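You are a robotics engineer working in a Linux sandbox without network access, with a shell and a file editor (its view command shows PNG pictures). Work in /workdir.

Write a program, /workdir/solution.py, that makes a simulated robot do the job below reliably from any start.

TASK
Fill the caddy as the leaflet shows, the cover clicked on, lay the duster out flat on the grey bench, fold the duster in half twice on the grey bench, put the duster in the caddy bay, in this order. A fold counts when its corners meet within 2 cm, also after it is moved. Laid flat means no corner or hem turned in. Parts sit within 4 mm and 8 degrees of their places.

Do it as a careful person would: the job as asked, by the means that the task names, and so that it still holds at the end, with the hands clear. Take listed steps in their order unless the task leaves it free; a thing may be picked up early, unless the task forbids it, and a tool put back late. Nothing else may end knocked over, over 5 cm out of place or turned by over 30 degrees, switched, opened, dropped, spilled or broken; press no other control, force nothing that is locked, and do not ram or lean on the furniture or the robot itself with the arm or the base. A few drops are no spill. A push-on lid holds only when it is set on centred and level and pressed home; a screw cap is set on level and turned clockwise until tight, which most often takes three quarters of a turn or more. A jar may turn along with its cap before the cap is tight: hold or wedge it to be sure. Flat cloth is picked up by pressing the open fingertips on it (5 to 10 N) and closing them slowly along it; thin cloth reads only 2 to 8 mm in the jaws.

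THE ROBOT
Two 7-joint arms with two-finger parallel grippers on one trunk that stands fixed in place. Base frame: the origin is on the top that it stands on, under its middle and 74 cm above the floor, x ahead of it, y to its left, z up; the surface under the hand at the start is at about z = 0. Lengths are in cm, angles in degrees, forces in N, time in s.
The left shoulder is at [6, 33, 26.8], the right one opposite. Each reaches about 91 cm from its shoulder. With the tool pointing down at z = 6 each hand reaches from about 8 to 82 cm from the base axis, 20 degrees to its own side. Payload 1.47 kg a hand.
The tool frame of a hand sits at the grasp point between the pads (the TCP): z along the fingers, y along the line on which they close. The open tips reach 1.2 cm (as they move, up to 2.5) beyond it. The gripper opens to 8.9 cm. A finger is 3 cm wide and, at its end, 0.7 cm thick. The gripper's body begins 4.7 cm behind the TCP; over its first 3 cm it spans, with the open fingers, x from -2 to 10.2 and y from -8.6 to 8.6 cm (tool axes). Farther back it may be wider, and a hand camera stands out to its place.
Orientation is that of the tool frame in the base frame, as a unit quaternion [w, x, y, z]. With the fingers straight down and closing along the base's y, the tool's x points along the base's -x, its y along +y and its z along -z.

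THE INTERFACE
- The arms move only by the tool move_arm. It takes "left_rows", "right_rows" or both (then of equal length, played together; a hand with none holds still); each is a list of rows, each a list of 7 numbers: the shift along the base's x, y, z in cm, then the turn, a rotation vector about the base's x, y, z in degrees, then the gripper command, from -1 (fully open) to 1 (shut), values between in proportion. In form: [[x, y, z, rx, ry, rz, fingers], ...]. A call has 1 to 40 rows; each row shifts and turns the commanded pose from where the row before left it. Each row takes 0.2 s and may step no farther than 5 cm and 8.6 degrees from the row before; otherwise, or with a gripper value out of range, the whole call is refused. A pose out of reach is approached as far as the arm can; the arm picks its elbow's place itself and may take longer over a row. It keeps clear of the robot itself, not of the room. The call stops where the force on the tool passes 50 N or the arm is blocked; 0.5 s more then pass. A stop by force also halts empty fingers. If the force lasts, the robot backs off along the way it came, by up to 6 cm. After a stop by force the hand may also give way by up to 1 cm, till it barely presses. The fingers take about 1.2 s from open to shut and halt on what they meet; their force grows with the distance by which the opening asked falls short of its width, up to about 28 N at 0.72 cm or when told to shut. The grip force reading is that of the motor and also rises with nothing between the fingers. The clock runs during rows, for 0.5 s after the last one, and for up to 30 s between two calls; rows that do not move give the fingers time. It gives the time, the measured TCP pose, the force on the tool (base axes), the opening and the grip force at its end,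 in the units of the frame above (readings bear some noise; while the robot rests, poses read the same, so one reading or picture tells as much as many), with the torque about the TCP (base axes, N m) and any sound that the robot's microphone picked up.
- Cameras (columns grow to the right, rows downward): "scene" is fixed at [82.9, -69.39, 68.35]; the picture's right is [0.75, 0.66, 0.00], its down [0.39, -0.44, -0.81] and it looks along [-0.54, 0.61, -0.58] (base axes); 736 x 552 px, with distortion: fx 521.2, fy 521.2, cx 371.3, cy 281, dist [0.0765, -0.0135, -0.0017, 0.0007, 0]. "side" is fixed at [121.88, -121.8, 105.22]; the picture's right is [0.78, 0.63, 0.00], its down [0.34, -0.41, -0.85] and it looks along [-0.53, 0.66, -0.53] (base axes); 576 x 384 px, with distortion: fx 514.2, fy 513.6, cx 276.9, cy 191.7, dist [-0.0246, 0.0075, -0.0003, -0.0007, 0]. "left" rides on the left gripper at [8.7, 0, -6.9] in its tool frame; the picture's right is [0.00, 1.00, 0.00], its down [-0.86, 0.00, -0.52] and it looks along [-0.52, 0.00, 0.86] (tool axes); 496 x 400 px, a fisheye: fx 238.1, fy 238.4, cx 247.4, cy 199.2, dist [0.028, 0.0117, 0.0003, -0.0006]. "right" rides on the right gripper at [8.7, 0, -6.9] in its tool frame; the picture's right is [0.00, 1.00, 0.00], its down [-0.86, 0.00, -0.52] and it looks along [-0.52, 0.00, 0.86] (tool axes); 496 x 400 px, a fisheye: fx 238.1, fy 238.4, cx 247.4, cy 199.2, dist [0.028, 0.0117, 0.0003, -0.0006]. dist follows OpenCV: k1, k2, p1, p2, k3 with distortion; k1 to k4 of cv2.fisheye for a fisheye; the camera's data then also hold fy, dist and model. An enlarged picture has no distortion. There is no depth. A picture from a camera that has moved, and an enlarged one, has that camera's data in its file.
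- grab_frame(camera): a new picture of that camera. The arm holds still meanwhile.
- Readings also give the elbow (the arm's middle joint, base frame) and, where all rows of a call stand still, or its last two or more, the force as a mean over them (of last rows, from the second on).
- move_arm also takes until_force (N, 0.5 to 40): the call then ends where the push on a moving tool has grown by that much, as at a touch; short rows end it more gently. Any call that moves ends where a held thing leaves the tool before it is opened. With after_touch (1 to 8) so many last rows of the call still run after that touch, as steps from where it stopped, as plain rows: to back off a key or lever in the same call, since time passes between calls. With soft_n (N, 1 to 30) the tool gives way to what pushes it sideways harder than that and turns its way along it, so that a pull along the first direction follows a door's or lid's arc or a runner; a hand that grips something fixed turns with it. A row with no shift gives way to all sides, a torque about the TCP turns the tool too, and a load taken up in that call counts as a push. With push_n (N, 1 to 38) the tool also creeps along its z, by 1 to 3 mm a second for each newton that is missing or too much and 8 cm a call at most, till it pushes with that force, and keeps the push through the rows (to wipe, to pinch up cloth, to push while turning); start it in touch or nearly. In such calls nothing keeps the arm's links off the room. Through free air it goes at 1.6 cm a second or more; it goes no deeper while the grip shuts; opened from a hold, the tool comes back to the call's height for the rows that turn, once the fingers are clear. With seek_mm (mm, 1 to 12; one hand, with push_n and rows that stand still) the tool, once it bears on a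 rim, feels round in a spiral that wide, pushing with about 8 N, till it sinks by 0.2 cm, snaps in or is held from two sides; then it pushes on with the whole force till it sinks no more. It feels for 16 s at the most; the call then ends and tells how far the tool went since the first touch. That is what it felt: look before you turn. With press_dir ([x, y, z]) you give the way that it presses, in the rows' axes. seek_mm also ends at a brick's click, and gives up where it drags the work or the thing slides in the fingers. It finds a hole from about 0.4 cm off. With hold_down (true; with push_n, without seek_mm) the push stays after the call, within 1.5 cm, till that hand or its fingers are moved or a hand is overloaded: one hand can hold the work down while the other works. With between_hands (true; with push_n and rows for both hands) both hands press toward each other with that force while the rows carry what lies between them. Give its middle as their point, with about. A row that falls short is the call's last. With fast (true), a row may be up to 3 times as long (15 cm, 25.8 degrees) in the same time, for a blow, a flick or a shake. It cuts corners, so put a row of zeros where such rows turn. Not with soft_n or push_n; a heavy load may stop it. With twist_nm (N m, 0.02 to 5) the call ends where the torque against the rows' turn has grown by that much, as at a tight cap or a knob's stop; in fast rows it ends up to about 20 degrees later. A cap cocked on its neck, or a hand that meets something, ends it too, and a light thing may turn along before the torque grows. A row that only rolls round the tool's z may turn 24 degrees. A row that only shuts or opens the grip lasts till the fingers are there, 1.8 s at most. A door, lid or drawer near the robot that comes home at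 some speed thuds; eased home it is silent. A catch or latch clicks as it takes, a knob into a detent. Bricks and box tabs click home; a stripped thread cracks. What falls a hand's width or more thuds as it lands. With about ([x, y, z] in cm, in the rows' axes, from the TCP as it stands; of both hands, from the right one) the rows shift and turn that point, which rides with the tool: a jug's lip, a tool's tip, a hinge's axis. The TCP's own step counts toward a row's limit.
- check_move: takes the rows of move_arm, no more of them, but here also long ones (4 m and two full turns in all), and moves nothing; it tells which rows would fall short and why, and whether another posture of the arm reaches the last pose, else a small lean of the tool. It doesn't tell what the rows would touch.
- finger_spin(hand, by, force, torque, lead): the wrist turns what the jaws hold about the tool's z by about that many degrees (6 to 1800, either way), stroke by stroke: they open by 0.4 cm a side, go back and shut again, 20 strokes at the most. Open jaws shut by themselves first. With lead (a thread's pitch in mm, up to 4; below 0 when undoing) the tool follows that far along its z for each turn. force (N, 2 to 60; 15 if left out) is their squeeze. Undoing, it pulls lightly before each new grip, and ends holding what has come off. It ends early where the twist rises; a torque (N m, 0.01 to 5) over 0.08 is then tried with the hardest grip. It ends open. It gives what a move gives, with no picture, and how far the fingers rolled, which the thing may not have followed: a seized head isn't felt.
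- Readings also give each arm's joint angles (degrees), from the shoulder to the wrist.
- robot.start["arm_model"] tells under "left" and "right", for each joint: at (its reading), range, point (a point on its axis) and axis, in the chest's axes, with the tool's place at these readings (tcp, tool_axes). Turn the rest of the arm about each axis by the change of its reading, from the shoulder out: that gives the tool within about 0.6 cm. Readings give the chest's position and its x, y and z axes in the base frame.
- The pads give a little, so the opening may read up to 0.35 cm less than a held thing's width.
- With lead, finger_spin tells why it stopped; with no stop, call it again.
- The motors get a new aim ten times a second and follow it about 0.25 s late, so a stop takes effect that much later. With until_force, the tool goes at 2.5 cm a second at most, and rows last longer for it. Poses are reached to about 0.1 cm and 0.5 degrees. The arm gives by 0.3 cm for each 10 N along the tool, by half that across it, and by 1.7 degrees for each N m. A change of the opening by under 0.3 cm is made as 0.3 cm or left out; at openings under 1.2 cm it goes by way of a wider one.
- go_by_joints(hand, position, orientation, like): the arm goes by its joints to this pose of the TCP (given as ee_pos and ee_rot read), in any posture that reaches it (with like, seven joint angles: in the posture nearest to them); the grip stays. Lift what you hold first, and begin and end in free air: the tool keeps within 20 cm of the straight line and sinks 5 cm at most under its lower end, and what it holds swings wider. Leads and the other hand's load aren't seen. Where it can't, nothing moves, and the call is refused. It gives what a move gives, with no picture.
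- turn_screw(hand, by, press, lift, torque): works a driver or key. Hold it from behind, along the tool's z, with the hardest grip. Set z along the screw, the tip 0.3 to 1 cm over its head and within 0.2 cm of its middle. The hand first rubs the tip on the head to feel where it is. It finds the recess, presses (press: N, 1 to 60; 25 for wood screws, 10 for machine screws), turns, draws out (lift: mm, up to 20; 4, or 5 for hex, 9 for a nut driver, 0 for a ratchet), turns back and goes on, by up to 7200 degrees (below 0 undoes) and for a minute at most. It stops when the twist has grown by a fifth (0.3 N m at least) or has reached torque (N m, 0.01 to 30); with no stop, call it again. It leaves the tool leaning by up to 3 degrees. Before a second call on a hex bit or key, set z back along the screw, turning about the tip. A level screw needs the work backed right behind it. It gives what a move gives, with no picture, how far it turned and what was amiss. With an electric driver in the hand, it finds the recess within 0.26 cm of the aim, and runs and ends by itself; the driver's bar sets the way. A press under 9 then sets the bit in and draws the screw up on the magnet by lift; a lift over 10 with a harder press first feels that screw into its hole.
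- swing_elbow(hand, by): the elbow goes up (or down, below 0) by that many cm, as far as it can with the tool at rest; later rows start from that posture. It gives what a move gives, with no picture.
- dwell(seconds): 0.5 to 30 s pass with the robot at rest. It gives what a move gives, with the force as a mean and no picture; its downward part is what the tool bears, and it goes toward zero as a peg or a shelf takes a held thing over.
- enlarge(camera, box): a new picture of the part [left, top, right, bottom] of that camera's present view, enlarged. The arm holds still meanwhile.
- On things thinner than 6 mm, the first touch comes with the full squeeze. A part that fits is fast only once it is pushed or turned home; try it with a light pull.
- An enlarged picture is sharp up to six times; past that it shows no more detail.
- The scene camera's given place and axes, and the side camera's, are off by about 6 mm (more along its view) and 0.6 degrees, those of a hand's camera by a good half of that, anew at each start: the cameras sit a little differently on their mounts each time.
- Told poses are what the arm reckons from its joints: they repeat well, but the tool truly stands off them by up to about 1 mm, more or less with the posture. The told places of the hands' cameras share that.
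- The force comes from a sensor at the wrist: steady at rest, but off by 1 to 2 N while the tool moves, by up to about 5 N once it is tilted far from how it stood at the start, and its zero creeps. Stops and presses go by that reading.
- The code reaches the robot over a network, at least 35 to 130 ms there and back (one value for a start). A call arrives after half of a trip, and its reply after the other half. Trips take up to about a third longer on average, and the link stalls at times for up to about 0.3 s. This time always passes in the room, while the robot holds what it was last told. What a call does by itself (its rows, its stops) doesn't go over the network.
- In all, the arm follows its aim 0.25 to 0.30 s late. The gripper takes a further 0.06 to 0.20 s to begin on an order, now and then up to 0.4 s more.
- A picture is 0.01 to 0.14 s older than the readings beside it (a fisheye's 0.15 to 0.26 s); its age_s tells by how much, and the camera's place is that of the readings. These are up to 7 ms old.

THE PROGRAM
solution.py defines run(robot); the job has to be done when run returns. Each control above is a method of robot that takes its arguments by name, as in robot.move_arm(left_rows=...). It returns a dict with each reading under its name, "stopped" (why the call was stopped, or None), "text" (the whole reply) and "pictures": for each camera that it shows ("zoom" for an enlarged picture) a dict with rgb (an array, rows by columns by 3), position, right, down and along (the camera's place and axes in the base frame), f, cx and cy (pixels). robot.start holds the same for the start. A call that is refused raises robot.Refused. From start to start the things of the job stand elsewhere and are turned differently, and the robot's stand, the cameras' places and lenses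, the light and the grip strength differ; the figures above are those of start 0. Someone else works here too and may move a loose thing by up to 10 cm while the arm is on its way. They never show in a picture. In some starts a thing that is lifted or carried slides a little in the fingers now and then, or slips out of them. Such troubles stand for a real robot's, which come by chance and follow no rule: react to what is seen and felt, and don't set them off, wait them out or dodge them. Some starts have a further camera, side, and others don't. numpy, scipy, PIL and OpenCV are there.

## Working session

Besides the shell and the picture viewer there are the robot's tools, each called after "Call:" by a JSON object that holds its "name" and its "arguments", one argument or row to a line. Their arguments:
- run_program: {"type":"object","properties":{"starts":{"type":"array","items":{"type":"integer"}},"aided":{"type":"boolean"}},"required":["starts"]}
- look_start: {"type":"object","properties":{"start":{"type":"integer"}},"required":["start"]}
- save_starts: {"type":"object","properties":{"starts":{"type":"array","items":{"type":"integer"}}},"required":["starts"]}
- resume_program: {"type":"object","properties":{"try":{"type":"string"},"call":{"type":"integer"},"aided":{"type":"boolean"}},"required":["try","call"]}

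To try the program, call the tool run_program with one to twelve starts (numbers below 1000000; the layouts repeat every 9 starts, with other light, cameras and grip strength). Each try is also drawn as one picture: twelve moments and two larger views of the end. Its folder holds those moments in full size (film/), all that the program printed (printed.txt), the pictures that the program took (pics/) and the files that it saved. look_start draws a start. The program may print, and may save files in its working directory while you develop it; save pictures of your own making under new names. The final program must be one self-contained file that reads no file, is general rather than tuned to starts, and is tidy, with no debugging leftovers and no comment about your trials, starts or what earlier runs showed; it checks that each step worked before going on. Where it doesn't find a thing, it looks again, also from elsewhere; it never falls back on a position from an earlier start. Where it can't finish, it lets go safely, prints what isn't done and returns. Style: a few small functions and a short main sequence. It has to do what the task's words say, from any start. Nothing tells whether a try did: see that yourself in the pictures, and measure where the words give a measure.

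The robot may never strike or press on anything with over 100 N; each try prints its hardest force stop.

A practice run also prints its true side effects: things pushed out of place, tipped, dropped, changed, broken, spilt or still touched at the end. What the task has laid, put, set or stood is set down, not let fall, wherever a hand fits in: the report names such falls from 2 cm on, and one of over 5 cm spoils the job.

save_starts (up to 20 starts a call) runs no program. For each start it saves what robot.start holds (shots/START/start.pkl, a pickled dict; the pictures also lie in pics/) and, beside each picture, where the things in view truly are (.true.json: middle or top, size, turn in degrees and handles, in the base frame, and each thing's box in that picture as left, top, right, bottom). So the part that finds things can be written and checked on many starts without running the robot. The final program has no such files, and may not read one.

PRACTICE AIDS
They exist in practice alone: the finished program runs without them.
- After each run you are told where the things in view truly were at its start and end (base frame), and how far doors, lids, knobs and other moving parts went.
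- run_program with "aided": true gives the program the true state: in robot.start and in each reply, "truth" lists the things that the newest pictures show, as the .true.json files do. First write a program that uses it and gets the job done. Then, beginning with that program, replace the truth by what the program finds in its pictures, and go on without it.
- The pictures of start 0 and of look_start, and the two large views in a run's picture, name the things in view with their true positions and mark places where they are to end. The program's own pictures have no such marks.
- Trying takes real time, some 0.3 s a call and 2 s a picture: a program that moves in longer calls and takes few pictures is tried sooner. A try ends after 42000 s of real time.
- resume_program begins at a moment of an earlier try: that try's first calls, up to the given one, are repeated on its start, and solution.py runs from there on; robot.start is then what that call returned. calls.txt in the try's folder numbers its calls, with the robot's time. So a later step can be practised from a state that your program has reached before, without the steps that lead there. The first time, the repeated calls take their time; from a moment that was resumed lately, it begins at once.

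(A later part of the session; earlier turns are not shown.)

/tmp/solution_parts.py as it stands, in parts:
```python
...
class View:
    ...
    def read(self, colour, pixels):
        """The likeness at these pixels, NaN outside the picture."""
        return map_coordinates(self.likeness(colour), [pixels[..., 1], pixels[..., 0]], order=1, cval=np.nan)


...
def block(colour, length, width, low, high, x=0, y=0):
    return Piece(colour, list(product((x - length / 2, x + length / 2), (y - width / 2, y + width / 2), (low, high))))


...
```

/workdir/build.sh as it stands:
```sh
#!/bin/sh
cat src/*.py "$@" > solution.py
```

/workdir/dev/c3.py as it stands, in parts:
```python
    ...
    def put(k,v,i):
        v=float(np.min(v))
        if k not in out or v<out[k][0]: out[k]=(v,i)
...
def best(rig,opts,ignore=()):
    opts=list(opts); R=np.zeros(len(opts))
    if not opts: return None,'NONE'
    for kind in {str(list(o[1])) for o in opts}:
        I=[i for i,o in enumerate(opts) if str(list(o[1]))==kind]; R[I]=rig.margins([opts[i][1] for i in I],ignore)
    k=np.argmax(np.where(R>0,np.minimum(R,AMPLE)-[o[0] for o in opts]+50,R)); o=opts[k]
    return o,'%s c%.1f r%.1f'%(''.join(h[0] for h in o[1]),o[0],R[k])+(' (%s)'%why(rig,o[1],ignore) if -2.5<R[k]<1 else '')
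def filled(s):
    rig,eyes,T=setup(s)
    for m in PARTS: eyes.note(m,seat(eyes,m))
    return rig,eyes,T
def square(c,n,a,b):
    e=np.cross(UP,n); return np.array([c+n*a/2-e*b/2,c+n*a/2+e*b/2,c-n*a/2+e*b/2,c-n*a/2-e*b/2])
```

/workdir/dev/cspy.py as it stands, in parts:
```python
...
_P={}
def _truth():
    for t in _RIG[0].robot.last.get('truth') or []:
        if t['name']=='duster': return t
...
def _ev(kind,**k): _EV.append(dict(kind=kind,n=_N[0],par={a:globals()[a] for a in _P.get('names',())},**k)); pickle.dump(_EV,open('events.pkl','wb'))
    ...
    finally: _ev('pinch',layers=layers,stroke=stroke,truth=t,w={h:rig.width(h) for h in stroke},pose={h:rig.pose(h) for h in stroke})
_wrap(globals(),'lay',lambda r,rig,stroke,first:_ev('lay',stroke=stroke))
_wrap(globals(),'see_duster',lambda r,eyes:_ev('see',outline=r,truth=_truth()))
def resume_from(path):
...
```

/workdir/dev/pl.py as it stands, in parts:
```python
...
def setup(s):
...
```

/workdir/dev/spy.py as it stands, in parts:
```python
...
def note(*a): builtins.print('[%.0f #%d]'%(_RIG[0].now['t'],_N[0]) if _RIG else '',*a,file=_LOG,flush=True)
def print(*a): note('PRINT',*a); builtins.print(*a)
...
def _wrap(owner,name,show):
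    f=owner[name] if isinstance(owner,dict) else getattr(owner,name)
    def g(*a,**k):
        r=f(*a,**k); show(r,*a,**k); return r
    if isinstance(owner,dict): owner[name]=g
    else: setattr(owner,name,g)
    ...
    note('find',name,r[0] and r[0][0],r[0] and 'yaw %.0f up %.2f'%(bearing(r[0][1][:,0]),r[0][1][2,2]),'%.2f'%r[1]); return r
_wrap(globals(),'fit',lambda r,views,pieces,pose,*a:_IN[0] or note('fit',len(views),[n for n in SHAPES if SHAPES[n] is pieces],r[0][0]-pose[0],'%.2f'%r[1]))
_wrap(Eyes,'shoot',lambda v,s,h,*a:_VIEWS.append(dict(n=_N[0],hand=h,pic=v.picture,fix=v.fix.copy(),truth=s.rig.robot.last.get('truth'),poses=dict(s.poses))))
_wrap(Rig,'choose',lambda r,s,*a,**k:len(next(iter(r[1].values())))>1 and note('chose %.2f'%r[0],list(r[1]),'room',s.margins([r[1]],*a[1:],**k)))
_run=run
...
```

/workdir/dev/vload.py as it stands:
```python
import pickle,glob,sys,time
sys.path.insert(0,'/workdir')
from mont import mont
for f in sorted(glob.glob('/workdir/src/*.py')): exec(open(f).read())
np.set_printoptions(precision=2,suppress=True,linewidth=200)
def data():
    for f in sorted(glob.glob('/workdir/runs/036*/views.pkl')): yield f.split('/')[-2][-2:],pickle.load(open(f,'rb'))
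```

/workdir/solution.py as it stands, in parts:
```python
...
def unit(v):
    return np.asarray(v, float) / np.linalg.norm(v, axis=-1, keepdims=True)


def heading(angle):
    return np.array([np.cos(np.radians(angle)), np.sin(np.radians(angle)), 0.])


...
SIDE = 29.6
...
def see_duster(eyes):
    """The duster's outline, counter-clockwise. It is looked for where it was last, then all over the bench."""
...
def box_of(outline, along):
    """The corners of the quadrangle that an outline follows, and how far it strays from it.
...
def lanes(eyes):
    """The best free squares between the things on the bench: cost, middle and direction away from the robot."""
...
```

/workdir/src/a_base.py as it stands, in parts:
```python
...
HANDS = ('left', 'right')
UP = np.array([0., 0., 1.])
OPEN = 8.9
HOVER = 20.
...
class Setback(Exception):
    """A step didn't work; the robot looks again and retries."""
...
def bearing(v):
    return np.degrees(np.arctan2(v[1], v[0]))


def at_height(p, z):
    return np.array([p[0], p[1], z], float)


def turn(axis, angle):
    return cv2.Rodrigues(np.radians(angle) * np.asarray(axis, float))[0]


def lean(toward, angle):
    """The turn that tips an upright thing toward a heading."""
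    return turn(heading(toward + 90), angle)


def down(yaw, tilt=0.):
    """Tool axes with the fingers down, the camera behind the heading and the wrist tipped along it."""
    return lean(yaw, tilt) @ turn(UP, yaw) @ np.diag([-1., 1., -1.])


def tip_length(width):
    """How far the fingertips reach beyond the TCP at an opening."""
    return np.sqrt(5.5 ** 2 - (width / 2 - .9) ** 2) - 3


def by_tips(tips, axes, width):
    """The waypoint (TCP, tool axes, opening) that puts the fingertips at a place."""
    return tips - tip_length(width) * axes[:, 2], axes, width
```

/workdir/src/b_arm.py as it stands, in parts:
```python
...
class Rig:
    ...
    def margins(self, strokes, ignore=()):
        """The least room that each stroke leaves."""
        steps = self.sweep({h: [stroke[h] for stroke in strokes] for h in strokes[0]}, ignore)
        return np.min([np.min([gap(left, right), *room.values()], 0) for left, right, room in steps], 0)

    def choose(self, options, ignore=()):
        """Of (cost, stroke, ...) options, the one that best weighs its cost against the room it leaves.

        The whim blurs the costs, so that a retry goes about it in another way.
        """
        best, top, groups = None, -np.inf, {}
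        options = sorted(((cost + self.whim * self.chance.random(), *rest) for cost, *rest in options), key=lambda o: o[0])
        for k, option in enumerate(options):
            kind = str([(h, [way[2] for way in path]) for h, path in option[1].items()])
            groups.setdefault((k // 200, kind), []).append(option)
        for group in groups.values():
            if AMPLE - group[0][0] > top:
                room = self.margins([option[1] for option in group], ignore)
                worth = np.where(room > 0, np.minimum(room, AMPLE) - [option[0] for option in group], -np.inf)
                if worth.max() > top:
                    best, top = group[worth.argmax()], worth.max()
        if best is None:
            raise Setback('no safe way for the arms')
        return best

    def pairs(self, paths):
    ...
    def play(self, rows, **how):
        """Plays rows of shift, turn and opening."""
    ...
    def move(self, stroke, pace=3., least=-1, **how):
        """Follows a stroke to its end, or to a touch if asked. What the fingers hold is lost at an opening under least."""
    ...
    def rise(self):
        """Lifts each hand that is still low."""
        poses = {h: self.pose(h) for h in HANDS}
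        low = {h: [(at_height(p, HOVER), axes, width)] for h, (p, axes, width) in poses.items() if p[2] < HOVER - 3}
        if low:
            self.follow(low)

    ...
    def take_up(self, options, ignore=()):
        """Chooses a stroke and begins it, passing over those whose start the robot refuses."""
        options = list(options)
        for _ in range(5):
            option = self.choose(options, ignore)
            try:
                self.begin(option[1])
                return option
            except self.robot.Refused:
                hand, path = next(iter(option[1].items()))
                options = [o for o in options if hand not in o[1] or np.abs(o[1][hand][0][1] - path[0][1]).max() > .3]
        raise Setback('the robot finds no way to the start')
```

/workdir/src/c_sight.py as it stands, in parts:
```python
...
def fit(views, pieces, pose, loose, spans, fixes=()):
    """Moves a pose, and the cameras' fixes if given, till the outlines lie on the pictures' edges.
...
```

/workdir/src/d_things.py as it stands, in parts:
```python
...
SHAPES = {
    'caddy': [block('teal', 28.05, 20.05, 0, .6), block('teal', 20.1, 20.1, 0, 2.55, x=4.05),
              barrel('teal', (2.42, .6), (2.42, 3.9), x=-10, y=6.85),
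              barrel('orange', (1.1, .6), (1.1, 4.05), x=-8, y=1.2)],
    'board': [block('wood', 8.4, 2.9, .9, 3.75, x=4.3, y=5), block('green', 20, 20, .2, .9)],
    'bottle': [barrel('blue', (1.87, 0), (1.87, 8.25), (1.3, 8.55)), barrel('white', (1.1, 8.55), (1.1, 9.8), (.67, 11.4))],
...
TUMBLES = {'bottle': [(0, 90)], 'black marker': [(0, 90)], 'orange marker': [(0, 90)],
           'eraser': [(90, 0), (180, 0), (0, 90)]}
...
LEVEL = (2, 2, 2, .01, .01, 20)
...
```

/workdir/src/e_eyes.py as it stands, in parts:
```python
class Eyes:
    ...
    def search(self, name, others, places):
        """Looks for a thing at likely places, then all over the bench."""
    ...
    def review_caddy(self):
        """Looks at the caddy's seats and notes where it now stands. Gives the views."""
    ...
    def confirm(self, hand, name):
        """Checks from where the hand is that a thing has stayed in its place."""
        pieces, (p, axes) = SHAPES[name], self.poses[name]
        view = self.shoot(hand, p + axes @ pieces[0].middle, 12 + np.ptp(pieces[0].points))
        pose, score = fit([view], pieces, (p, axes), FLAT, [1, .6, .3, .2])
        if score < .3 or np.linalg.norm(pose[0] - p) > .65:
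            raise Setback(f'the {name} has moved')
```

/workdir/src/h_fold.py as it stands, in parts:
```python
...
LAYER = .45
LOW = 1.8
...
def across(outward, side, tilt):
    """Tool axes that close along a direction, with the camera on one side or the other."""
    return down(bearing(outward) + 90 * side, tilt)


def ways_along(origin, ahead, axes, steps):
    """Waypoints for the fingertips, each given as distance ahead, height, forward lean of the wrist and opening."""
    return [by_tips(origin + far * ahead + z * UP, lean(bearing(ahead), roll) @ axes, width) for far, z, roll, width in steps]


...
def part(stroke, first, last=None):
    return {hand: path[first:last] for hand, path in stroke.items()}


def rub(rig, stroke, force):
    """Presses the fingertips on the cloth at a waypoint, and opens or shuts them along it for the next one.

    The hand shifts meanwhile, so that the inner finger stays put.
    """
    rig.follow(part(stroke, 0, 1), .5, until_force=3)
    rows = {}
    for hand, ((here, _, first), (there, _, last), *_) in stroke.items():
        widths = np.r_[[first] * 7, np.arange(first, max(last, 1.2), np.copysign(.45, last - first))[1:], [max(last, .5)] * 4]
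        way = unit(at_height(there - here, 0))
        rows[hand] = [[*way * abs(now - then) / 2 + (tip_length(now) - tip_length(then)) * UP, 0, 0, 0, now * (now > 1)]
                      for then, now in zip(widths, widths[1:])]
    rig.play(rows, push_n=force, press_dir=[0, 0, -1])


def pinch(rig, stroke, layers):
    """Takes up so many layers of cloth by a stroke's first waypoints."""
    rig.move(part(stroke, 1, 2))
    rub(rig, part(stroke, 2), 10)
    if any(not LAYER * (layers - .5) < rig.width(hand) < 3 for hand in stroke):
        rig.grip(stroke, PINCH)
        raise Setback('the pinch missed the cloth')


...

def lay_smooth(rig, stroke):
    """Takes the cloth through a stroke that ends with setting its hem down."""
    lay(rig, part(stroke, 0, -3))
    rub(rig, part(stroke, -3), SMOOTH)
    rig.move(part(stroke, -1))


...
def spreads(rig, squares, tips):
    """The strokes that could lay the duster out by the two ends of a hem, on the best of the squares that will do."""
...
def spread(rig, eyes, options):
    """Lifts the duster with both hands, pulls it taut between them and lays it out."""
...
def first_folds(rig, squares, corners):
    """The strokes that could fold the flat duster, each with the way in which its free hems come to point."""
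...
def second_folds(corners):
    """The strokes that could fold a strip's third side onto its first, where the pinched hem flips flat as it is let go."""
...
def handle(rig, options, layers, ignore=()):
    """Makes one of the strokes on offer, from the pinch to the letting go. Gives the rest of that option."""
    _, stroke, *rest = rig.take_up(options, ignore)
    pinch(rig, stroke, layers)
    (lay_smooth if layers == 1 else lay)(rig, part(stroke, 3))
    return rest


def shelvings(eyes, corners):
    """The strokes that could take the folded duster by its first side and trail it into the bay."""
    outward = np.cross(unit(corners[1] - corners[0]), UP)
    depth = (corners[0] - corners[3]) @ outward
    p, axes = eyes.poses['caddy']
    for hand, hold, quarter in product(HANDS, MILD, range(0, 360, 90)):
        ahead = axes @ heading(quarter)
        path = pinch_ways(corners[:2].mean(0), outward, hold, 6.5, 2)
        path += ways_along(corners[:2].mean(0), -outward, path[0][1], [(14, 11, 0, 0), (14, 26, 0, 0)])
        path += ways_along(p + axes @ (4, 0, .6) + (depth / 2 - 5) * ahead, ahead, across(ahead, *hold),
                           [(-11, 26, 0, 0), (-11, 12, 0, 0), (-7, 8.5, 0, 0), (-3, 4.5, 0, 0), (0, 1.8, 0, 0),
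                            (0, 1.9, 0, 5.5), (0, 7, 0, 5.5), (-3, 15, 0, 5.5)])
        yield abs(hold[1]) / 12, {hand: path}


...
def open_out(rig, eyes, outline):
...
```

```bash
cd /workdir && cat > src/f_parts.py <<'E'


# ---------------------------------------------------------------- filling the caddy

# In the leaflet's order: the grip's height on the upright part, how much of its foot the fingers leave free,
# its seat in the caddy, and what it goes onto.
Part = namedtuple('Part', 'grip foot seat onto')
PARTS = {'bottle': Part(7.1, .4, (-10, 6.9, .6), 'caddy'),
         'cover': Part(3.1, .3, (-10, 6.9, 9.15), 'bottle'),
         'black marker': Part(9, .1, (-12.35, 1.2, .6), 'caddy'),
         'orange marker': Part(9, .1, (-8, 1.2, .6), 'caddy'),
         'eraser': Part(1.9, 1.5, (-9.9, -5.6, .6), 'caddy')}
# What shows of a part in its seat.
SEATED = {**SHAPES, 'eraser': [block('red', 6.9, 3.55, 1.2, 3.15)]}
STILL = [0] * 7
GRIPPED = .8


def seat(eyes, name):
    p, axes = eyes.poses['caddy']
    return p + axes @ PARTS[name].seat, axes @ turn(UP, 90)


def depth(name, axes, point):
    """How far a part that is turned so reaches below one of its points."""
    return max(((point - piece.points) @ axes[2]).max() for piece in SHAPES[name])


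def passes(rig, name, feet, reach):
    """Whether a part whose foot takes this way clears all that stands about."""
    way = np.concatenate([np.linspace(*leg, 40) for leg in zip(feet, feet[1:])])
    posts = np.array([post for other, posts in rig.posts.items() if other != name for post in posts])
    aside = np.linalg.norm(way[:, None, :2] - posts[:, :2], axis=2) - posts[:, 2]
    return not ((aside < reach + .8) & (way[:, 2:] < posts[:, 3] + .5)).any()


def grasps(name, start, end, grip):
    """The ways to hold a part that is turned so at the start and the end: tool axes in its frame, TCP and width."""
    for yaw, tilt in product(range(0, 360, 90 if name == 'eraser' else 15), range(-180, 180, 15)):
        hold = down(yaw, tilt)
        ups = start[2] @ hold, end[2] @ hold
        if ups[0][2] < -.6 and ups[1][2] < -.4 and max(abs(ups[0][1]), abs(ups[1][1])) < (.4 if name == 'eraser' else .2):
            width = round(np.ptp(SHAPES[name][0].points @ hold[:, 1]), 1)
            deepest = min((PARTS[name].foot + 1.5 * abs(up[0]) - depth(name, axes, grip)) / up[2]
                          for up, axes in zip(ups, (start, end)))
            yield hold, grip - max(tip_length(width) - deepest, 0) * hold[:, 2], width


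def transfers(rig, name, pose, goal, spins):
    """The strokes that could take a part from a pose to a goal, which may be spun about its own axis."""
    body, upright = SHAPES[name][0], min(pose[1][2, 2], goal[1][2, 2]) > .9
    grip = PARTS[name].grip * UP if upright else body.middle
    for (hold, tcp, width), level in product(grasps(name, pose[1], goal[1], grip), (9, 15)):
        first, start = pose[1] @ hold, pose[0] + pose[1] @ tcp
        back, opening = first[:, 2] / first[2, 2], min(width + 1.7, OPEN)
        hanging = max(depth(name, axes, tcp) for _, axes in (pose, goal))
        lifted = start + 4 * UP
        high = lifted + max(level + hanging - lifted[2], 0) * back
        feet = np.array([lifted, high, at_height(goal[0] + goal[1] @ tcp, high[2])]) - (pose[1] @ tcp if upright else hanging * UP)
        if not passes(rig, name, feet[1 - upright:], np.ptp(body.points[:, :2]) / 2 if upright else hanging + 2):
            continue
        pick = [(start + rise * back, first, opening) for rise in (max(HOVER - start[2], 9), 5.5, 0)]
        for hand, spin in product(HANDS, spins):
            axes = goal[1] @ turn(UP, spin)
            end, last = goal[0] + axes @ tcp, axes @ hold
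            swing = Rotation.from_matrix(last @ first.T).magnitude()
            path = pick + [(lifted, first, width), (high, first, width), (at_height(end, high[2]), last, width),
                           (end, last, width), (end - 6 * last[:, 2], last, opening)]
            if swing < 3:
                yield 6 * first[2, 2] + 3 * last[2, 2] + 9 + swing / 3 + level / 20 + width, {hand: path}, hand


def rests(rig, eyes, name):
    """Free places on the board and in the bay, and the poses in which a part could be put down there."""
    body = SHAPES[name][0]
    tumbles = [(0, 90)] if 'marker' in name else [(0, 0), (0, 90)] + [(0, -90), (90, 0), (-90, 0)] * (name == 'eraser')
    places = ('board', (-4, -4, .9)), ('board', (4, -4, .9)), ('caddy', (6, 0, .6))
    for tumble, (thing, place), yaw in product(tumbles, places, range(0, 360, 45)):
        place, axes = eyes.poses[thing][0] + eyes.poses[thing][1] @ place, turn(UP, yaw) @ turn((*tumble, 0), 1)
        if thing == 'caddy' or passes(rig, name, [place, place], 4):
            yield place + depth(name, axes, body.middle) * UP - axes @ body.middle, axes


def plan_transfer(rig, eyes, name, ignore):
    """The strokes that take a part to its seat or else to a rest from where it can get there, and where they take it."""
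    (p, axes), goal = eyes.poses[name], seat(eyes, name)
    spins = range(0, 360, 180 if name == 'eraser' else 30)
    if name != 'eraser' and axes[2, 2] < .9:
        axes = turn(UP, bearing(axes[:, 2])) @ lean(0, np.degrees(np.arccos(axes[2, 2])))
    options = list(transfers(rig, name, (p, axes), goal, spins))
    if rig.choose(options, ignore):
        return options, None
    for rest in rests(rig, eyes, name):
        options = list(transfers(rig, name, (p, axes), rest, [0]))
        if rig.choose(options, ignore) and rig.choose(transfers(rig, name, rest, goal, spins), ignore):
            return options, rest
    raise Setback(f'no safe way to take the {name}')


def pick(rig, eyes, name, hand, path):
    """Closes the fingers on a part, looking on the way whether it's still there. Gives the rest of the path."""
    _, near, grasp, *onward = path
    eyes.confirm(hand, name)
    rig.move({hand: [near]})
    eyes.confirm(hand, name)
    rig.move({hand: [grasp]}, .5, until_force=5)
    short = (rig.pose(hand)[0] - grasp[0]) @ grasp[1]
    if np.linalg.norm(short) > 1.3:
        raise Setback(f'the fingers met something above the {name}')
    rig.grip([hand], 0)
    if abs(rig.width(hand) - onward[0][2]) > .6:
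        raise Setback(f'the {name} is not in the fingers')
    return [(p + short[2] * axes[:, 2], axes, 0) for p, axes, _ in (grasp, *onward)]


def insert(rig, hand, waypoint):
    """Lowers a part till it bears, and feels for the hole if that is too high."""
    p, axes, _ = waypoint
    for force in (4, 6):
        rig.move({hand: [(p - 1.5 * UP, axes, 0)]}, .4, GRIPPED, until_force=force)
        if rig.pose(hand)[0][2] < p[2] + .5:
            return
    rig.play({hand: [STILL] * 3}, push_n=10, seek_mm=5, press_dir=[0, 0, -1])


def transfer(rig, eyes, name):
    """Takes a part to its seat; if the way there is spoilt, it is put back."""
    ignore = name, 'caddy', PARTS[name].onto
    options, rest = plan_transfer(rig, eyes, name, ignore)
    _, stroke, hand = rig.take_up(options, ignore)
    grasp, lifted, high, over, placed, _ = pick(rig, eyes, name, hand, stroke[hand])
    try:
        rig.move({hand: [lifted, high, over]}, least=GRIPPED)
        if not rest and over[1][2, 2] < -.8:
            eyes.confirm(hand, 'caddy')
    except Setback:
        if rig.width(hand) > GRIPPED:
            rig.move({hand: [high, lifted]}, least=GRIPPED)
            insert(rig, hand, grasp)
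        raise
    rig.sounds = ''
    insert(rig, hand, placed)
    rig.grip([hand], stroke[hand][-1][2])
    rig.move({hand: stroke[hand][-1:]})
    eyes.note(name, rest or seat(eyes, name))
    if rest:
        raise Setback(f'the {name} needs another grip')


def press_cover(rig, eyes):
    """Presses on the cover with the shut fingertips, ever harder, unless or until it is heard to snap on."""
    def clicked():
        return rig.sounds.rfind('snap') > rig.sounds.rfind('pop')

    if clicked():
        return
    top = seat(eyes, 'cover')[0] + 3.4 * UP
    options = []
    for hand, yaw, tilt in product(HANDS, range(0, 360, 30), (0, 15)):
        axes = down(yaw, tilt)
        tips = top + 1.5 * np.sign(tilt) * axes[:, 0]
        options.append((tilt / 5, {hand: [by_tips(tips + rise * UP, axes, 0) for rise in (7, 1)]}, hand))
    _, stroke, hand = rig.take_up(options, ignore=('cover', 'bottle'))
    eyes.confirm(hand, 'caddy')
    rig.move(stroke)
    for force in (10, 18, 26, 33, 38):
        if not clicked():
            rig.play({hand: [STILL] * 8}, push_n=force, press_dir=[0, 0, -1])
    rig.rise()
    if not clicked() or not seated(eyes, 'cover'):
        raise Setback('the cover has not clicked on')


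def seated(eyes, name):
    """Looks whether a part is in its seat."""
    views = eyes.review_caddy()
    pose, score = fit(views, SEATED[name], seat(eyes, name), LEVEL, [.6, .4, .25, .15])
    return score > .5 and np.abs(pose[0] - seat(eyes, name)[0]).max() < .5


def stow(rig, eyes, name):
    """Puts one part in its seat and looks whether it is there. On a later go it first looks where it has got to."""
    again = rig.whim > 0
    under_hand = min((rig.pose(hand)[0] for hand in HANDS), key=lambda p: p[2])
    if not (again and seated(eyes, name)):
        if again or name not in eyes.poses:
            places = [eyes.poses[thing][0] for thing in (name, 'board', 'caddy') if thing in eyes.poses]
            eyes.search(name, list(PARTS)[list(PARTS).index(name) + 1:], [under_hand] * again + places)
        transfer(rig, eyes, name)
        if not seated(eyes, name):
            raise Setback(f'the {name} is not in its seat')
    eyes.note(name, seat(eyes, name))
    if name == 'cover':
        press_cover(rig, eyes)
    return True
E
python3 - <<'E'
s=open('/workdir/src/b_arm.py').read()
s=s.replace('''        if best is None:
            raise Setback('no safe way for the arms')
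        return best
''','''        return best
''').replace('''the one that best weighs its cost against the room it leaves.
''','''the one that best weighs its cost against the room it leaves, if any is safe.
''').replace('''            option = self.choose(options, ignore)
''','''            option = self.choose(options, ignore)
            if option is None:
                raise Setback('no safe way for the arms')
''')
open('/workdir/src/b_arm.py','w').write(s)
s=open('/workdir/dev/spy.py').read()
s=s.replace("lambda r,s,*a,**k:len(next","lambda r,s,*a,**k:r and len(next").replace("[n for n in SHAPES if SHAPES[n] is pieces]","[n for n in SHAPES if SHAPES[n] is pieces or SEATED[n] is pieces]")
open('/workdir/dev/spy.py','w').write(s)
E
cat > dev/pl2.py <<'E'
__name__='x'
exec(open('/workdir/dev/pl.py').read())
def show(rig,eyes,n):
    t0=time.time(); ig=(n,'caddy',PARTS[n].onto)
    try:
        o,rest=plan_transfer(rig,eyes,n,ig); c,st,h=rig.choose(o,ig); P=st[h]; T=lambda k:np.degrees(np.arccos(-P[k][1][2,2]-1e-9))
        return f"{n[:3]} {h[0]} z{P[4][0][2]:.0f} t{T(2):.0f}/{T(6):.0f} w{P[3][2]} r{rig.margins([st],ig)[0]:.1f}{' RELAY' if rest else ''} {time.time()-t0:.0f}s |"
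    except Setback: return n[:3]+' NONE %.0fs|'%(time.time()-t0)
E
cat > /tmp/c13.py <<'E'
exec(open('/workdir/dev/pl2.py').read())
for s in range(9):
    rig,eyes,T=setup(s); out=[]
    for n in PARTS: out.append(show(rig,eyes,n)); eyes.note(n,seat(eyes,n))
    print(s,*out)
D=pickle.load(open('runs/048_start53/views.pkl','rb'))
rig,eyes,T=setup(8)
for n,p in D[-1]['poses'].items(): eyes.note(n,p)
print(show(rig,eyes,'eraser'))
E
python3 /tmp/c13.py
```

```text
0 bot r z22 t15/15 w3.7 r2.7 1s | cov r z18 t45/45 w2.9 r4.5 1s | bla l z15 t0/0 w1.4 r2.3 1s | ora NONE 1s| era r z13 t0/0 w3.6 r1.1 0s |
1 bot r z22 t15/15 w3.7 r1.8 5s | cov l z12 t45/45 w2.9 r2.9 0s | bla l z15 t0/0 w1.4 r2.4 1s | ora NONE 1s| era l z13 t15/15 w3.6 r3.9 0s |
2 bot l z22 t15/15 w3.7 r1.4 6s | cov l z12 t45/45 w2.9 r2.3 1s | bla l z15 t0/0 w1.4 r2.4 1s | ora NONE 1s| era l z13 t15/15 w3.6 r4.1 0s |
3 bot l z22 t15/15 w3.7 r1.4 7s | cov l z18 t45/45 w2.9 r1.9 1s | bla l z15 t0/0 w1.4 r2.6 1s | ora NONE 1s| era l z13 t15/15 w3.6 r4.0 0s |
4 bot r z22 t15/15 w3.7 r1.6 5s | cov l z12 t45/45 w2.9 r2.8 0s | bla l z15 t0/0 w1.4 r2.5 2s | ora NONE 1s| era l z13 t15/15 w3.6 r4.1 0s |
5 bot r z22 t15/15 w3.7 r1.7 5s | cov l z12 t45/45 w2.9 r2.7 0s | bla l z15 t0/0 w1.4 r2.5 2s | ora NONE 1s| era l z13 t15/15 w3.6 r4.0 0s |
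6 bot r z22 t15/15 w3.7 r1.7 6s | cov l z12 t45/45 w2.9 r2.8 0s | bla l z15 t0/0 w1.4 r2.3 1s | ora NONE 1s| era l z13 t15/15 w3.6 r4.1 0s |
7 bot r z22 t15/15 w3.7 r2.3 2s | cov r z18 t45/45 w2.9 r3.8 1s | bla l z15 t0/0 w1.4 r2.3 1s | ora NONE 1s| era r z13 t0/0 w3.6 r1.1 0s |
8 bot r z22 t15/15 w3.7 r1.7 6s | cov l z12 t45/45 w2.9 r2.7 0s | bla l z15 t15/15 w1.4 r2.3 6s | ora NONE 1s| era l z13 t15/15 w3.6 r4.0 0s |
era l z13 t18/30 w6.9 r0.1 1s |
```

```bash
cd /workdir && python3 - <<'E'
s=open('/workdir/src/f_parts.py').read()
s=s.replace("    return max(((point - piece.points) @ axes[2]).max() for piece in SHAPES[name])","    return max(point @ axes[2], *(((point - piece.points) @ axes[2]).max() for piece in SHAPES[name]))")
s=s.replace("            if swing < 3:\n                yield 6 * first[2, 2] + 3 * last[2, 2] + 9 + swing / 3 + level / 20 + width, {hand: path}, hand","            if swing < 3:\n                yield np.arccos([-first[2, 2], -last[2, 2]] * np.array(.9999)) @ (1.6, .8) + swing / 3 + level / 20 + width, {hand: path}, hand")
s=s.replace("np.arccos([-first[2, 2], -last[2, 2]] * np.array(.9999)) @ (1.6, .8) + swing","1.6 * slant(first) + .8 * slant(last) + swing")
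s=s.replace("range(-180, 180, 15)):\n        hold","range(-180, 180, 15)):\n        hold")
s=s.replace("lean(0, np.degrees(np.arccos(axes[2, 2])))","lean(0, 180 - np.degrees(slant(axes)))")
s=s.replace("def depth(name","def slant(axes):\n    \"\"\"The angle in radians by which the z of some axes is off straight down.\"\"\"\n    return np.arccos(np.clip(-axes[2, 2], -1, 1))\n\n\ndef depth(name")
open('/workdir/src/f_parts.py','w').write(s)
E
python3 /tmp/c13.py
```

```text
0 bot r z22 t15/15 w3.7 r2.7 2s | cov r z18 t0/0 w2.9 r4.7 1s | bla l z18 t0/0 w1.4 r1.8 3s | ora l z24 t15/15 w1.4 r1.2 9s | era r z13 t0/0 w3.6 r1.1 0s |
1 bot r z22 t30/30 w3.7 r2.8 5s | cov r z18 t0/0 w2.9 r3.7 1s | bla l z18 t0/0 w1.4 r1.8 3s | ora l z24 t15/15 w1.4 r1.3 8s | era l z13 t15/15 w3.6 r3.9 0s |
2 bot l z22 t15/15 w3.7 r1.4 7s | cov l z18 t30/30 w2.9 r0.8 12s | bla l z18 t0/0 w1.4 r2.4 1s | ora l z24 t0/0 w1.4 r1.4 3s | era l z13 t15/15 w3.6 r4.1 0s |
3 bot l z22 t15/15 w3.7 r1.4 8s | cov l z18 t15/15 w2.9 r0.5 10s | bla l z18 t0/0 w1.4 r2.6 1s | ora l z24 t0/0 w1.4 r1.4 3s | era l z13 t15/15 w3.6 r4.0 0s |
4 bot r z22 t30/30 w3.7 r2.7 5s | cov r z18 t0/0 w2.9 r3.2 1s | bla l z18 t0/0 w1.4 r1.9 2s | ora l z24 t15/15 w1.4 r1.2 7s | era l z13 t15/15 w3.6 r4.1 0s |
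5 bot r z22 t15/15 w3.7 r1.7 5s | cov r z18 t0/0 w2.9 r3.5 1s | bla l z18 t0/0 w1.4 r2.0 2s | ora l z24 t15/15 w1.4 r1.3 6s | era l z13 t15/15 w3.6 r4.0 0s |
6 bot r z22 t30/30 w3.7 r2.8 5s | cov r z18 t0/0 w2.9 r3.5 1s | bla l z18 t0/0 w1.4 r2.0 2s | ora l z24 t15/15 w1.4 r1.3 6s | era l z13 t15/15 w3.6 r4.1 0s |
7 bot r z22 t15/15 w3.7 r2.3 2s | cov r z18 t0/0 w2.9 r3.9 1s | bla l z18 t0/0 w1.4 r1.8 3s | ora l z24 t15/15 w1.4 r1.2 7s | era r z13 t0/0 w3.6 r1.1 0s |
8 bot r z22 t15/15 w3.7 r1.7 6s | cov r z18 t15/15 w2.9 r2.9 1s | bla l z18 t15/15 w1.4 r2.3 5s | ora l z24 t15/15 w1.4 r1.2 7s | era l z13 t15/15 w3.6 r4.0 0s |
era l z13 t18/30 w6.9 r0.1 1s |
```

```bash
cd /workdir && python3 - <<'E'
s=open('/workdir/src/f_parts.py').read()
s=s.replace("range(-180, 180, 15)):\n        hold","TILTS):\n        hold").replace("STILL = [0] * 7","TILTS = sorted({side * tilt for side in (1, -1) for tilt in (0, 20, 35, 45, 55, 65, 90, 110, 135, 160)})\nSTILL = [0] * 7")
open('/workdir/src/f_parts.py','w').write(s)
E
cat > /tmp/c14.py <<'E'
exec(open('/workdir/dev/pl2.py').read())
R=np.random.default_rng(int(sys.argv[1]))
for s in eval(sys.argv[2]):
    rig,eyes,T=setup(s)
    for n in PARTS:
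        for k in range(0 if n=='cover' else 3):
            a,b=eyes.poses['board'][0],seat(eyes,n)[0]; p=at_height(a+R.uniform(.2,1)*(b-a)+R.normal(0,8,3),0)
            if not passes(rig,n,[p,p],2.5): continue
            tb=TUMBLES[n][R.integers(len(TUMBLES[n]))]; ax=turn(UP,R.uniform(0,360))@turn((*tb,0),1); m=SHAPES[n][0].middle
            eyes.note(n,(p+depth(n,ax,m)*UP-ax@m,ax)); print(s,p[:2].round(),tb,show(rig,eyes,n),flush=True)
        eyes.note(n,seat(eyes,n))
E
(timeout 500 python3 /tmp/c14.py 1 "(0,2)" > /tmp/o1 & timeout 500 python3 /tmp/c14.py 2 "(8,5)" > /tmp/o2; wait); cat /tmp/o1 /tmp/o2
```

```text
0 [39.  6.] (0, 90) bot r z15 t25/65 w3.7 r4.8 1s |
0 [29.  4.] (0, 90) bot l z16 t35/55 w3.7 r3.0 1s |
0 [36.  8.] (0, 90) bot r z15 t25/65 w3.7 r4.1 1s |
0 [37. -3.] (0, 90) bla r z26 t25/65 w1.4 r-1.1 1s |
0 [21. 20.] (0, 90) bla NONE 1s|
0 [53. 22.] (0, 90) ora r z27 t35/55 w1.4 r0.1 1s |
0 [38.  3.] (0, 90) ora l z26 t25/65 w1.4 r2.1 1s |
0 [32. -8.] (0, 90) era l z21 t45/45 w3.6 r2.7 0s |
0 [49. 20.] (0, 90) era l z16 t35/55 w3.6 r0.3 0s |
0 [ 46. -19.] (0, 90) era l z21 t45/45 w3.6 r2.7 0s |
2 [28.  3.] (0, 90) bot l z16 t35/55 w3.7 r3.3 1s |
2 [24.  3.] (0, 90) bot l z15 t25/65 w3.7 r2.8 1s |
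2 [34. -6.] (0, 90) bot l z15 t25/65 w3.7 r1.1 1s |
2 [ 29. -11.] (0, 90) bla r z26 t25/65 w1.4 r3.5 1s |
2 [46. 11.] (0, 90) bla l z26 t25/65 w1.4 r2.6 1s |
2 [ 28. -13.] (0, 90) bla r z27 t35/55 w1.4 r1.8 1s |
2 [49. 14.] (0, 90) ora l z18 t20/20 w1.4 r1.8 RELAY 1s |
2 [16.  3.] (0, 90) ora l z18 t0/0 w1.4 r1.6 RELAY 2s |
2 [36. 18.] (0, 90) ora l z27 t35/55 w1.4 r2.7 1s |
2 [37. -8.] (0, 90) era r z15 t45/45 w3.6 r1.5 RELAY 1s |
2 [25. -2.] (90, 0) era l z20 t25/65 w6.9 r0.9 0s |
2 [29.  4.] (0, 90) era l z17 t25/65 w3.6 r1.7 RELAY 1s |
8 [29.  1.] (0, 90) bot l z22 t35/55 w3.7 r1.1 1s |
8 [40. 18.] (0, 90) bot l z16 t35/55 w3.7 r3.0 1s |
8 [35. 14.] (0, 90) bla r z26 t25/65 w1.4 r0.6 1s |
8 [43.  2.] (0, 90) bla r z26 t25/65 w1.4 r3.7 1s |
8 [42. 22.] (0, 90) bla l z26 t25/65 w1.4 r2.9 1s |
8 [42. -1.] (0, 90) ora l z18 t0/0 w1.4 r2.5 RELAY 1s |
8 [38. 20.] (0, 90) ora l z27 t35/55 w1.4 r2.2 1s |
8 [38. 27.] (0, 90) ora l z18 t20/20 w1.4 r1.8 RELAY 1s |
8 [49. 20.] (90, 0) era l z20 t25/65 w6.9 r0.7 0s |
8 [30. 24.] (90, 0) era r z12 t0/0 w6.9 r2.1 RELAY 3s |
8 [62. 36.] (180, 0) era l z16 t45/45 w3.6 r2.7 RELAY 3s |
5 [ 34. -11.] (0, 90) bot l z16 t35/55 w3.7 r3.0 1s |
5 [14. 11.] (0, 90) bot r z15 t25/65 w3.7 r4.2 1s |
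5 [26. 18.] (0, 90) bot r z15 t25/65 w3.7 r4.8 1s |
5 [51. -6.] (0, 90) bla r z26 t25/65 w1.4 r3.6 1s |
5 [44. 19.] (0, 90) bla l z26 t25/65 w1.4 r2.5 1s |
5 [32. -2.] (0, 90) ora l z26 t25/65 w1.4 r1.3 1s |
5 [25. -6.] (0, 90) ora l z26 t25/65 w1.4 r0.6 1s |
5 [ 59. -13.] (90, 0) era r z20 t25/65 w6.9 r0.9 0s |
5 [ 47. -18.] (0, 90) era r z15 t45/45 w3.6 r1.8 RELAY 1s |
5 [31. -2.] (0, 90) era r z16 t35/55 w3.6 r1.1 RELAY 1s |
```

```bash
cd /workdir && python3 - <<'E'
s=open('src/h_fold.py').read()
old=s[s.index('def rub('):s.index('def pinch(rig')]
s=s.replace(old,'''def rub(rig, stroke, force):
    """Presses the fingertips on the cloth at a waypoint, and opens or shuts them along it for the next one.

    The hand shifts meanwhile, so that the inner finger stays put.
    """
    rig.move(part(stroke, 0, 1), .5, until_force=3)
    first, last = min(map(rig.width, stroke)), max(next(iter(stroke.values()))[1][2], .5)
    widths = np.r_[np.arange(first, max(last, 1.2), np.copysign(.45, last - first)), [last] * 4]
    rows = {}
    for hand, (here, there, *_) in stroke.items():
        way = unit(at_height(there[0] - here[0], 0))
        rows[hand] = [[0, 0, 0, 0, 0, 0, here[2]]] * 7 + [
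            [*way * abs(now - then) / 2 + (tip_length(now) - tip_length(then)) * UP, 0, 0, 0, now * (now > 1.2)]
            for then, now in zip(widths, widths[1:])]
    rig.play(rows, push_n=force, press_dir=[0, 0, -1])


''')
old=s[s.index("        path += ways_along(p + axes @ (4, 0, .6)"):s.index("        yield abs(hold[1]) / 12, {hand: path}")]
s=s.replace(old,'''        path += ways_along(p + axes @ (4, 0, .6) + (depth / 2 - 7.4) * ahead, ahead, across(ahead, *hold),
                           [(-9, 26, 0, 0), (-9, 12, 0, 0), (-6, 8.5, 0, 0), (-2.5, 4.5, 0, 0), (0, 2.6, 0, 0),
                            (0, .8, 0, 0), (2.4, 1.5, 0, 6.7), (2.4, 15, 0, 6.7)])
''')
s=s.replace('''def lay_smooth(rig, stroke):''','''def lay_pressed(rig, stroke):
    """Takes the cloth through a stroke, and undoes the pinch with the fingertips pressed on it."""
    rig.move(part(stroke, 0, -3), 1.5, LAYER / 2)
    rub(rig, part(stroke, -3), SMOOTH)
    rig.move(part(stroke, -1))


def lay_smooth(rig, stroke):''')
s=s.replace("(lay_smooth if layers == 1 else lay)(rig, part(stroke, 3))","{1: lay_smooth, 2: lay, 4: lay_pressed}[layers](rig, part(stroke, 3))")
s=s.replace("yield abs(hold[1]) / 12, {hand: path}","yield abs(hold[1]) / 12, {hand: path}, path[-1][1] @ path[0][1].T")
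open('src/h_fold.py','w').write(s)
s=open('dev/cspy.py').read()
s=s.replace("_wrap(globals(),'lay',lambda r,rig,stroke,first:_ev('lay',stroke=stroke))\n","")
open('dev/cspy.py','w').write(s)
E
cat > dev/s6.py <<'E'

# ---- study: release variants + smoothing, pressed release in the bay
_P['names']=('LOW','SMOOTH','MODE')
_R=np.random.default_rng(); _S=dict(c=0); MODE='air'
STEPS=14
_lay=lay; _lp=lay_pressed
def lay_smooth(rig,stroke):
    if MODE=='air': _lay(rig,part(stroke,0,-3))
    else:
        rig.move(part(stroke,0,-6),1.5,LAYER/2)
        rub(rig,{h:[(p[-7][0]-2.5*UP,*p[-7][1:]),p[-6]] for h,p in stroke.items()},SMOOTH)
        rig.move(part(stroke,-5,-3),2)
    rig.robot.grab_frame(camera='left'); _S['mid']=_truth()
    rub(rig,part(stroke,-3),SMOOTH); rig.move(part(stroke,-1))
    _ev('lay',stroke=stroke,mid=_S['mid'])
def lay(rig,stroke): _lay(rig,stroke); _ev('lay',stroke=stroke)
def lay_pressed(rig,stroke): _lp(rig,stroke); _ev('lay',stroke=stroke)
def tend_duster(rig,eyes,folds):
    global LOW,SMOOTH,MODE
    outline=see_duster(eyes)
    corners,stray=box_of(outline,folds[0] if folds else heading(0))
    if _S['c']==3: return True
    flat=stray<1 and np.abs(np.linalg.norm(corners-np.roll(corners,1,0),axis=1)-SIDE).max()<1.2
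    SMOOTH=int(_R.choice([3,6])); MODE=str(_R.choice(['air','press'])); LOW=2.3 if MODE=='air' else 1.5
    if not folds and not flat: note('PAR',MODE,SMOOTH); open_out(rig,eyes,outline)
    elif not folds: note('FOLD1',MODE,SMOOTH); folds+=handle(rig,first_folds(rig,lanes(eyes),corners),1)
    elif len(folds)==1: note('FOLD2'); handle(rig,second_folds(np.roll(corners,1,0)),2); folds.append(0)
    else:
        k=int(_R.choice([2,3])); note('SHELVE',k); _S['c']+=1
        folds[0]=handle(rig,shelvings(eyes,np.roll(corners,k,0)),4,['caddy'])[0]@folds[0]
        eyes.duster=eyes.poses['caddy'][0]+eyes.poses['caddy'][1]@(4,0,0)
    return False
E
./build.sh dev/spy.py dev/cspy.py dev/s6.py && cat > /tmp/c15.py <<'E'
exec(open('/workdir/dev/c3.py').read())
for s in (0,2,8):
    rig,eyes,T=filled(s); L=lanes(eyes); c,place,away=L[0]; t0=time.time()
    sq=square(place,away,SIDE,SIDE); o=first_folds(rig,L,sq); print(s,len(o),best(rig,o)[1],'%.0fs'%(time.time()-t0))
    sq=square(place+5.5*away+7*np.cross(away,UP),away,15,15)
    for k in (2,3): print('  shelve',best(rig,shelvings(eyes,np.roll(sq,k,0)),['caddy'])[1])
    sq=square(place,away,SIDE,SIDE)
    tips=[(0,sq[k],(unit(sq[(k+1)%4]-sq[k]),unit(sq[k-1]-sq[k]))) for k in (0,1)]
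    o=spreads(rig,L,tips); print('  spread',len(o),best(rig,o)[1],len(o[0][1]['left']))
E
python3 /tmp/c15.py; python3 -m pyflakes solution.py 2>/dev/null | head
```

```text
0 80 lr c1.3 r2.1 3s
  shelve l c1.0 r1.8
  shelve l c1.0 r1.6
  spread 80 lr c1.7 r4.2 29
2 80 lr c3.0 r2.3 2s
  shelve l c0.0 r3.1
  shelve l c0.0 r3.1
  spread 80 lr c3.1 r2.7 29
8 80 lr c3.2 r2.3 3s
  shelve l c1.0 r2.5
  shelve l c1.0 r2.8
  spread 80 lr c2.8 r2.2 29
```

```bash
cd /workdir && cat > dev/mock.py <<'E'
# kinematic stand-in for the robot: checks row limits, never touches anything
exec(open('/workdir/dev/c3.py').read())
import copy
class Mock:
    class Refused(Exception): pass
    def __init__(s,start,hold=.45,show=False): s.start=start; s.now={k:copy.copy(v) for k,v in start.items() if k!='pictures'}; s.hold=hold; s.show=show
    def move_arm(s,**k):
        for h in HANDS:
            R=np.array(k.get(h+'_rows',[]))
            if not len(R): continue
            assert len(R)<=40 and np.isfinite(R).all() and np.linalg.norm(R[:,:3],axis=1).max()<=5 and np.linalg.norm(R[:,3:6],axis=1).max()<=8.6
            A=Rotation.from_quat(np.roll(s.now[h+'_ee_rot'],-1))
            for r in R: A=Rotation.from_rotvec(r[3:6],degrees=True)*A
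            s.now[h+'_ee_pos']=list(s.now[h+'_ee_pos']+R[:,:3].sum(0)); s.now[h+'_ee_rot']=list(np.roll(A.as_quat(),1))
            s.now[h+'_grip_width']=max((1-R[-1,6])/2*OPEN,s.hold)
            if s.show and 'push_n' in k and h=='left': print('   ',k['push_n'],R[:,:3].sum(0),((1-R[:,6])/2*OPEN).round(1))
        return dict(s.now,stopped=None,text='')
    def go_by_joints(s,hand,position,orientation,like):
        s.now.update({hand+'_ee_pos':position,hand+'_ee_rot':orientation,hand+'_joint angles':like}); return dict(s.now,stopped=None,text='')
E
cat > /tmp/c16.py <<'E'
exec(open('/workdir/dev/mock.py').read())
rig,eyes,T=filled(0); rig.robot=Mock(rig.robot.start,show=True); L=lanes(eyes); c,place,away=L[0]
sq=square(place,away,SIDE,SIDE)
tips=[(0,sq[k],(unit(sq[(k+1)%4]-sq[k]),unit(sq[k-1]-sq[k]))) for k in (0,1)]
spread(rig,eyes,spreads(rig,L,tips)); print('spread')
print(handle(rig,first_folds(rig,L,sq),1))
rig.robot.hold=.9; print(handle(rig,second_folds(np.roll(square(place+5.5*away,away,15,SIDE),1,0)),2))
rig.robot.hold=1.85; print(handle(rig,shelvings(eyes,np.roll(square(place+5.5*away+7*np.cross(away,UP),away,15,15),2,0)),4,['caddy']))
rig,eyes,T=setup(0); rig.robot=Mock(rig.robot.start,hold=3.6); eyes.confirm=lambda *a:0
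transfer(rig,eyes,'bottle'); print(rig.pose('right')[0])
E
python3 /tmp/c16.py
```

```text
    10 [-2.    0.    0.13] [4.5 4.5 4.5 4.5 4.5 4.5 4.5 4.  3.6 3.1 2.7 2.2 1.8 1.3 0.  0.  0.  0. ]
    4 [ 3.2   0.   -0.85] [1.3 1.3 1.3 1.3 1.3 1.3 1.3 1.8 2.2 2.7 3.1 3.6 4.  4.4 4.9 5.4 5.8 6.2 6.7 7.2 7.6 7.7 7.7 7.7 7.7]
spread
    10 [-2.    0.    0.13] [4.5 4.5 4.5 4.5 4.5 4.5 4.5 4.  3.6 3.1 2.7 2.2 1.8 1.3 0.  0.  0.  0. ]
    4 [ 3.2   0.   -0.85] [1.3 1.3 1.3 1.3 1.3 1.3 1.3 1.8 2.2 2.7 3.1 3.6 4.  4.4 4.9 5.4 5.8 6.2 6.7 7.2 7.6 7.7 7.7 7.7 7.7]
[array([ 1., -0.,  0.])]
[]
    10 [ 3.   -0.1   0.49] [6.5 6.5 6.5 6.5 6.5 6.5 6.5 6.  5.6 5.2 4.7 4.2 3.8 3.3 2.9 2.4 2.  1.5 0.  0.  0.  0. ]
    4 [-0.11 -2.42 -0.58] [0.  0.  0.  0.  0.  0.  0.  2.3 2.8 3.2 3.7 4.1 4.6 5.  5.5 5.9 6.4 6.7 6.7 6.7 6.7]
[array([[-0., -1., -0.],
       [ 1., -0.,  0.],
       [-0.,  0.,  1.]])]
[32.15 23.55 13.34]
```

```bash
cd /workdir; ./build.sh dev/spy.py dev/cspy.py dev/s6.py; python3 -c "import ast;ast.parse(open('solution.py').read())"
```

```text
(no output)
```

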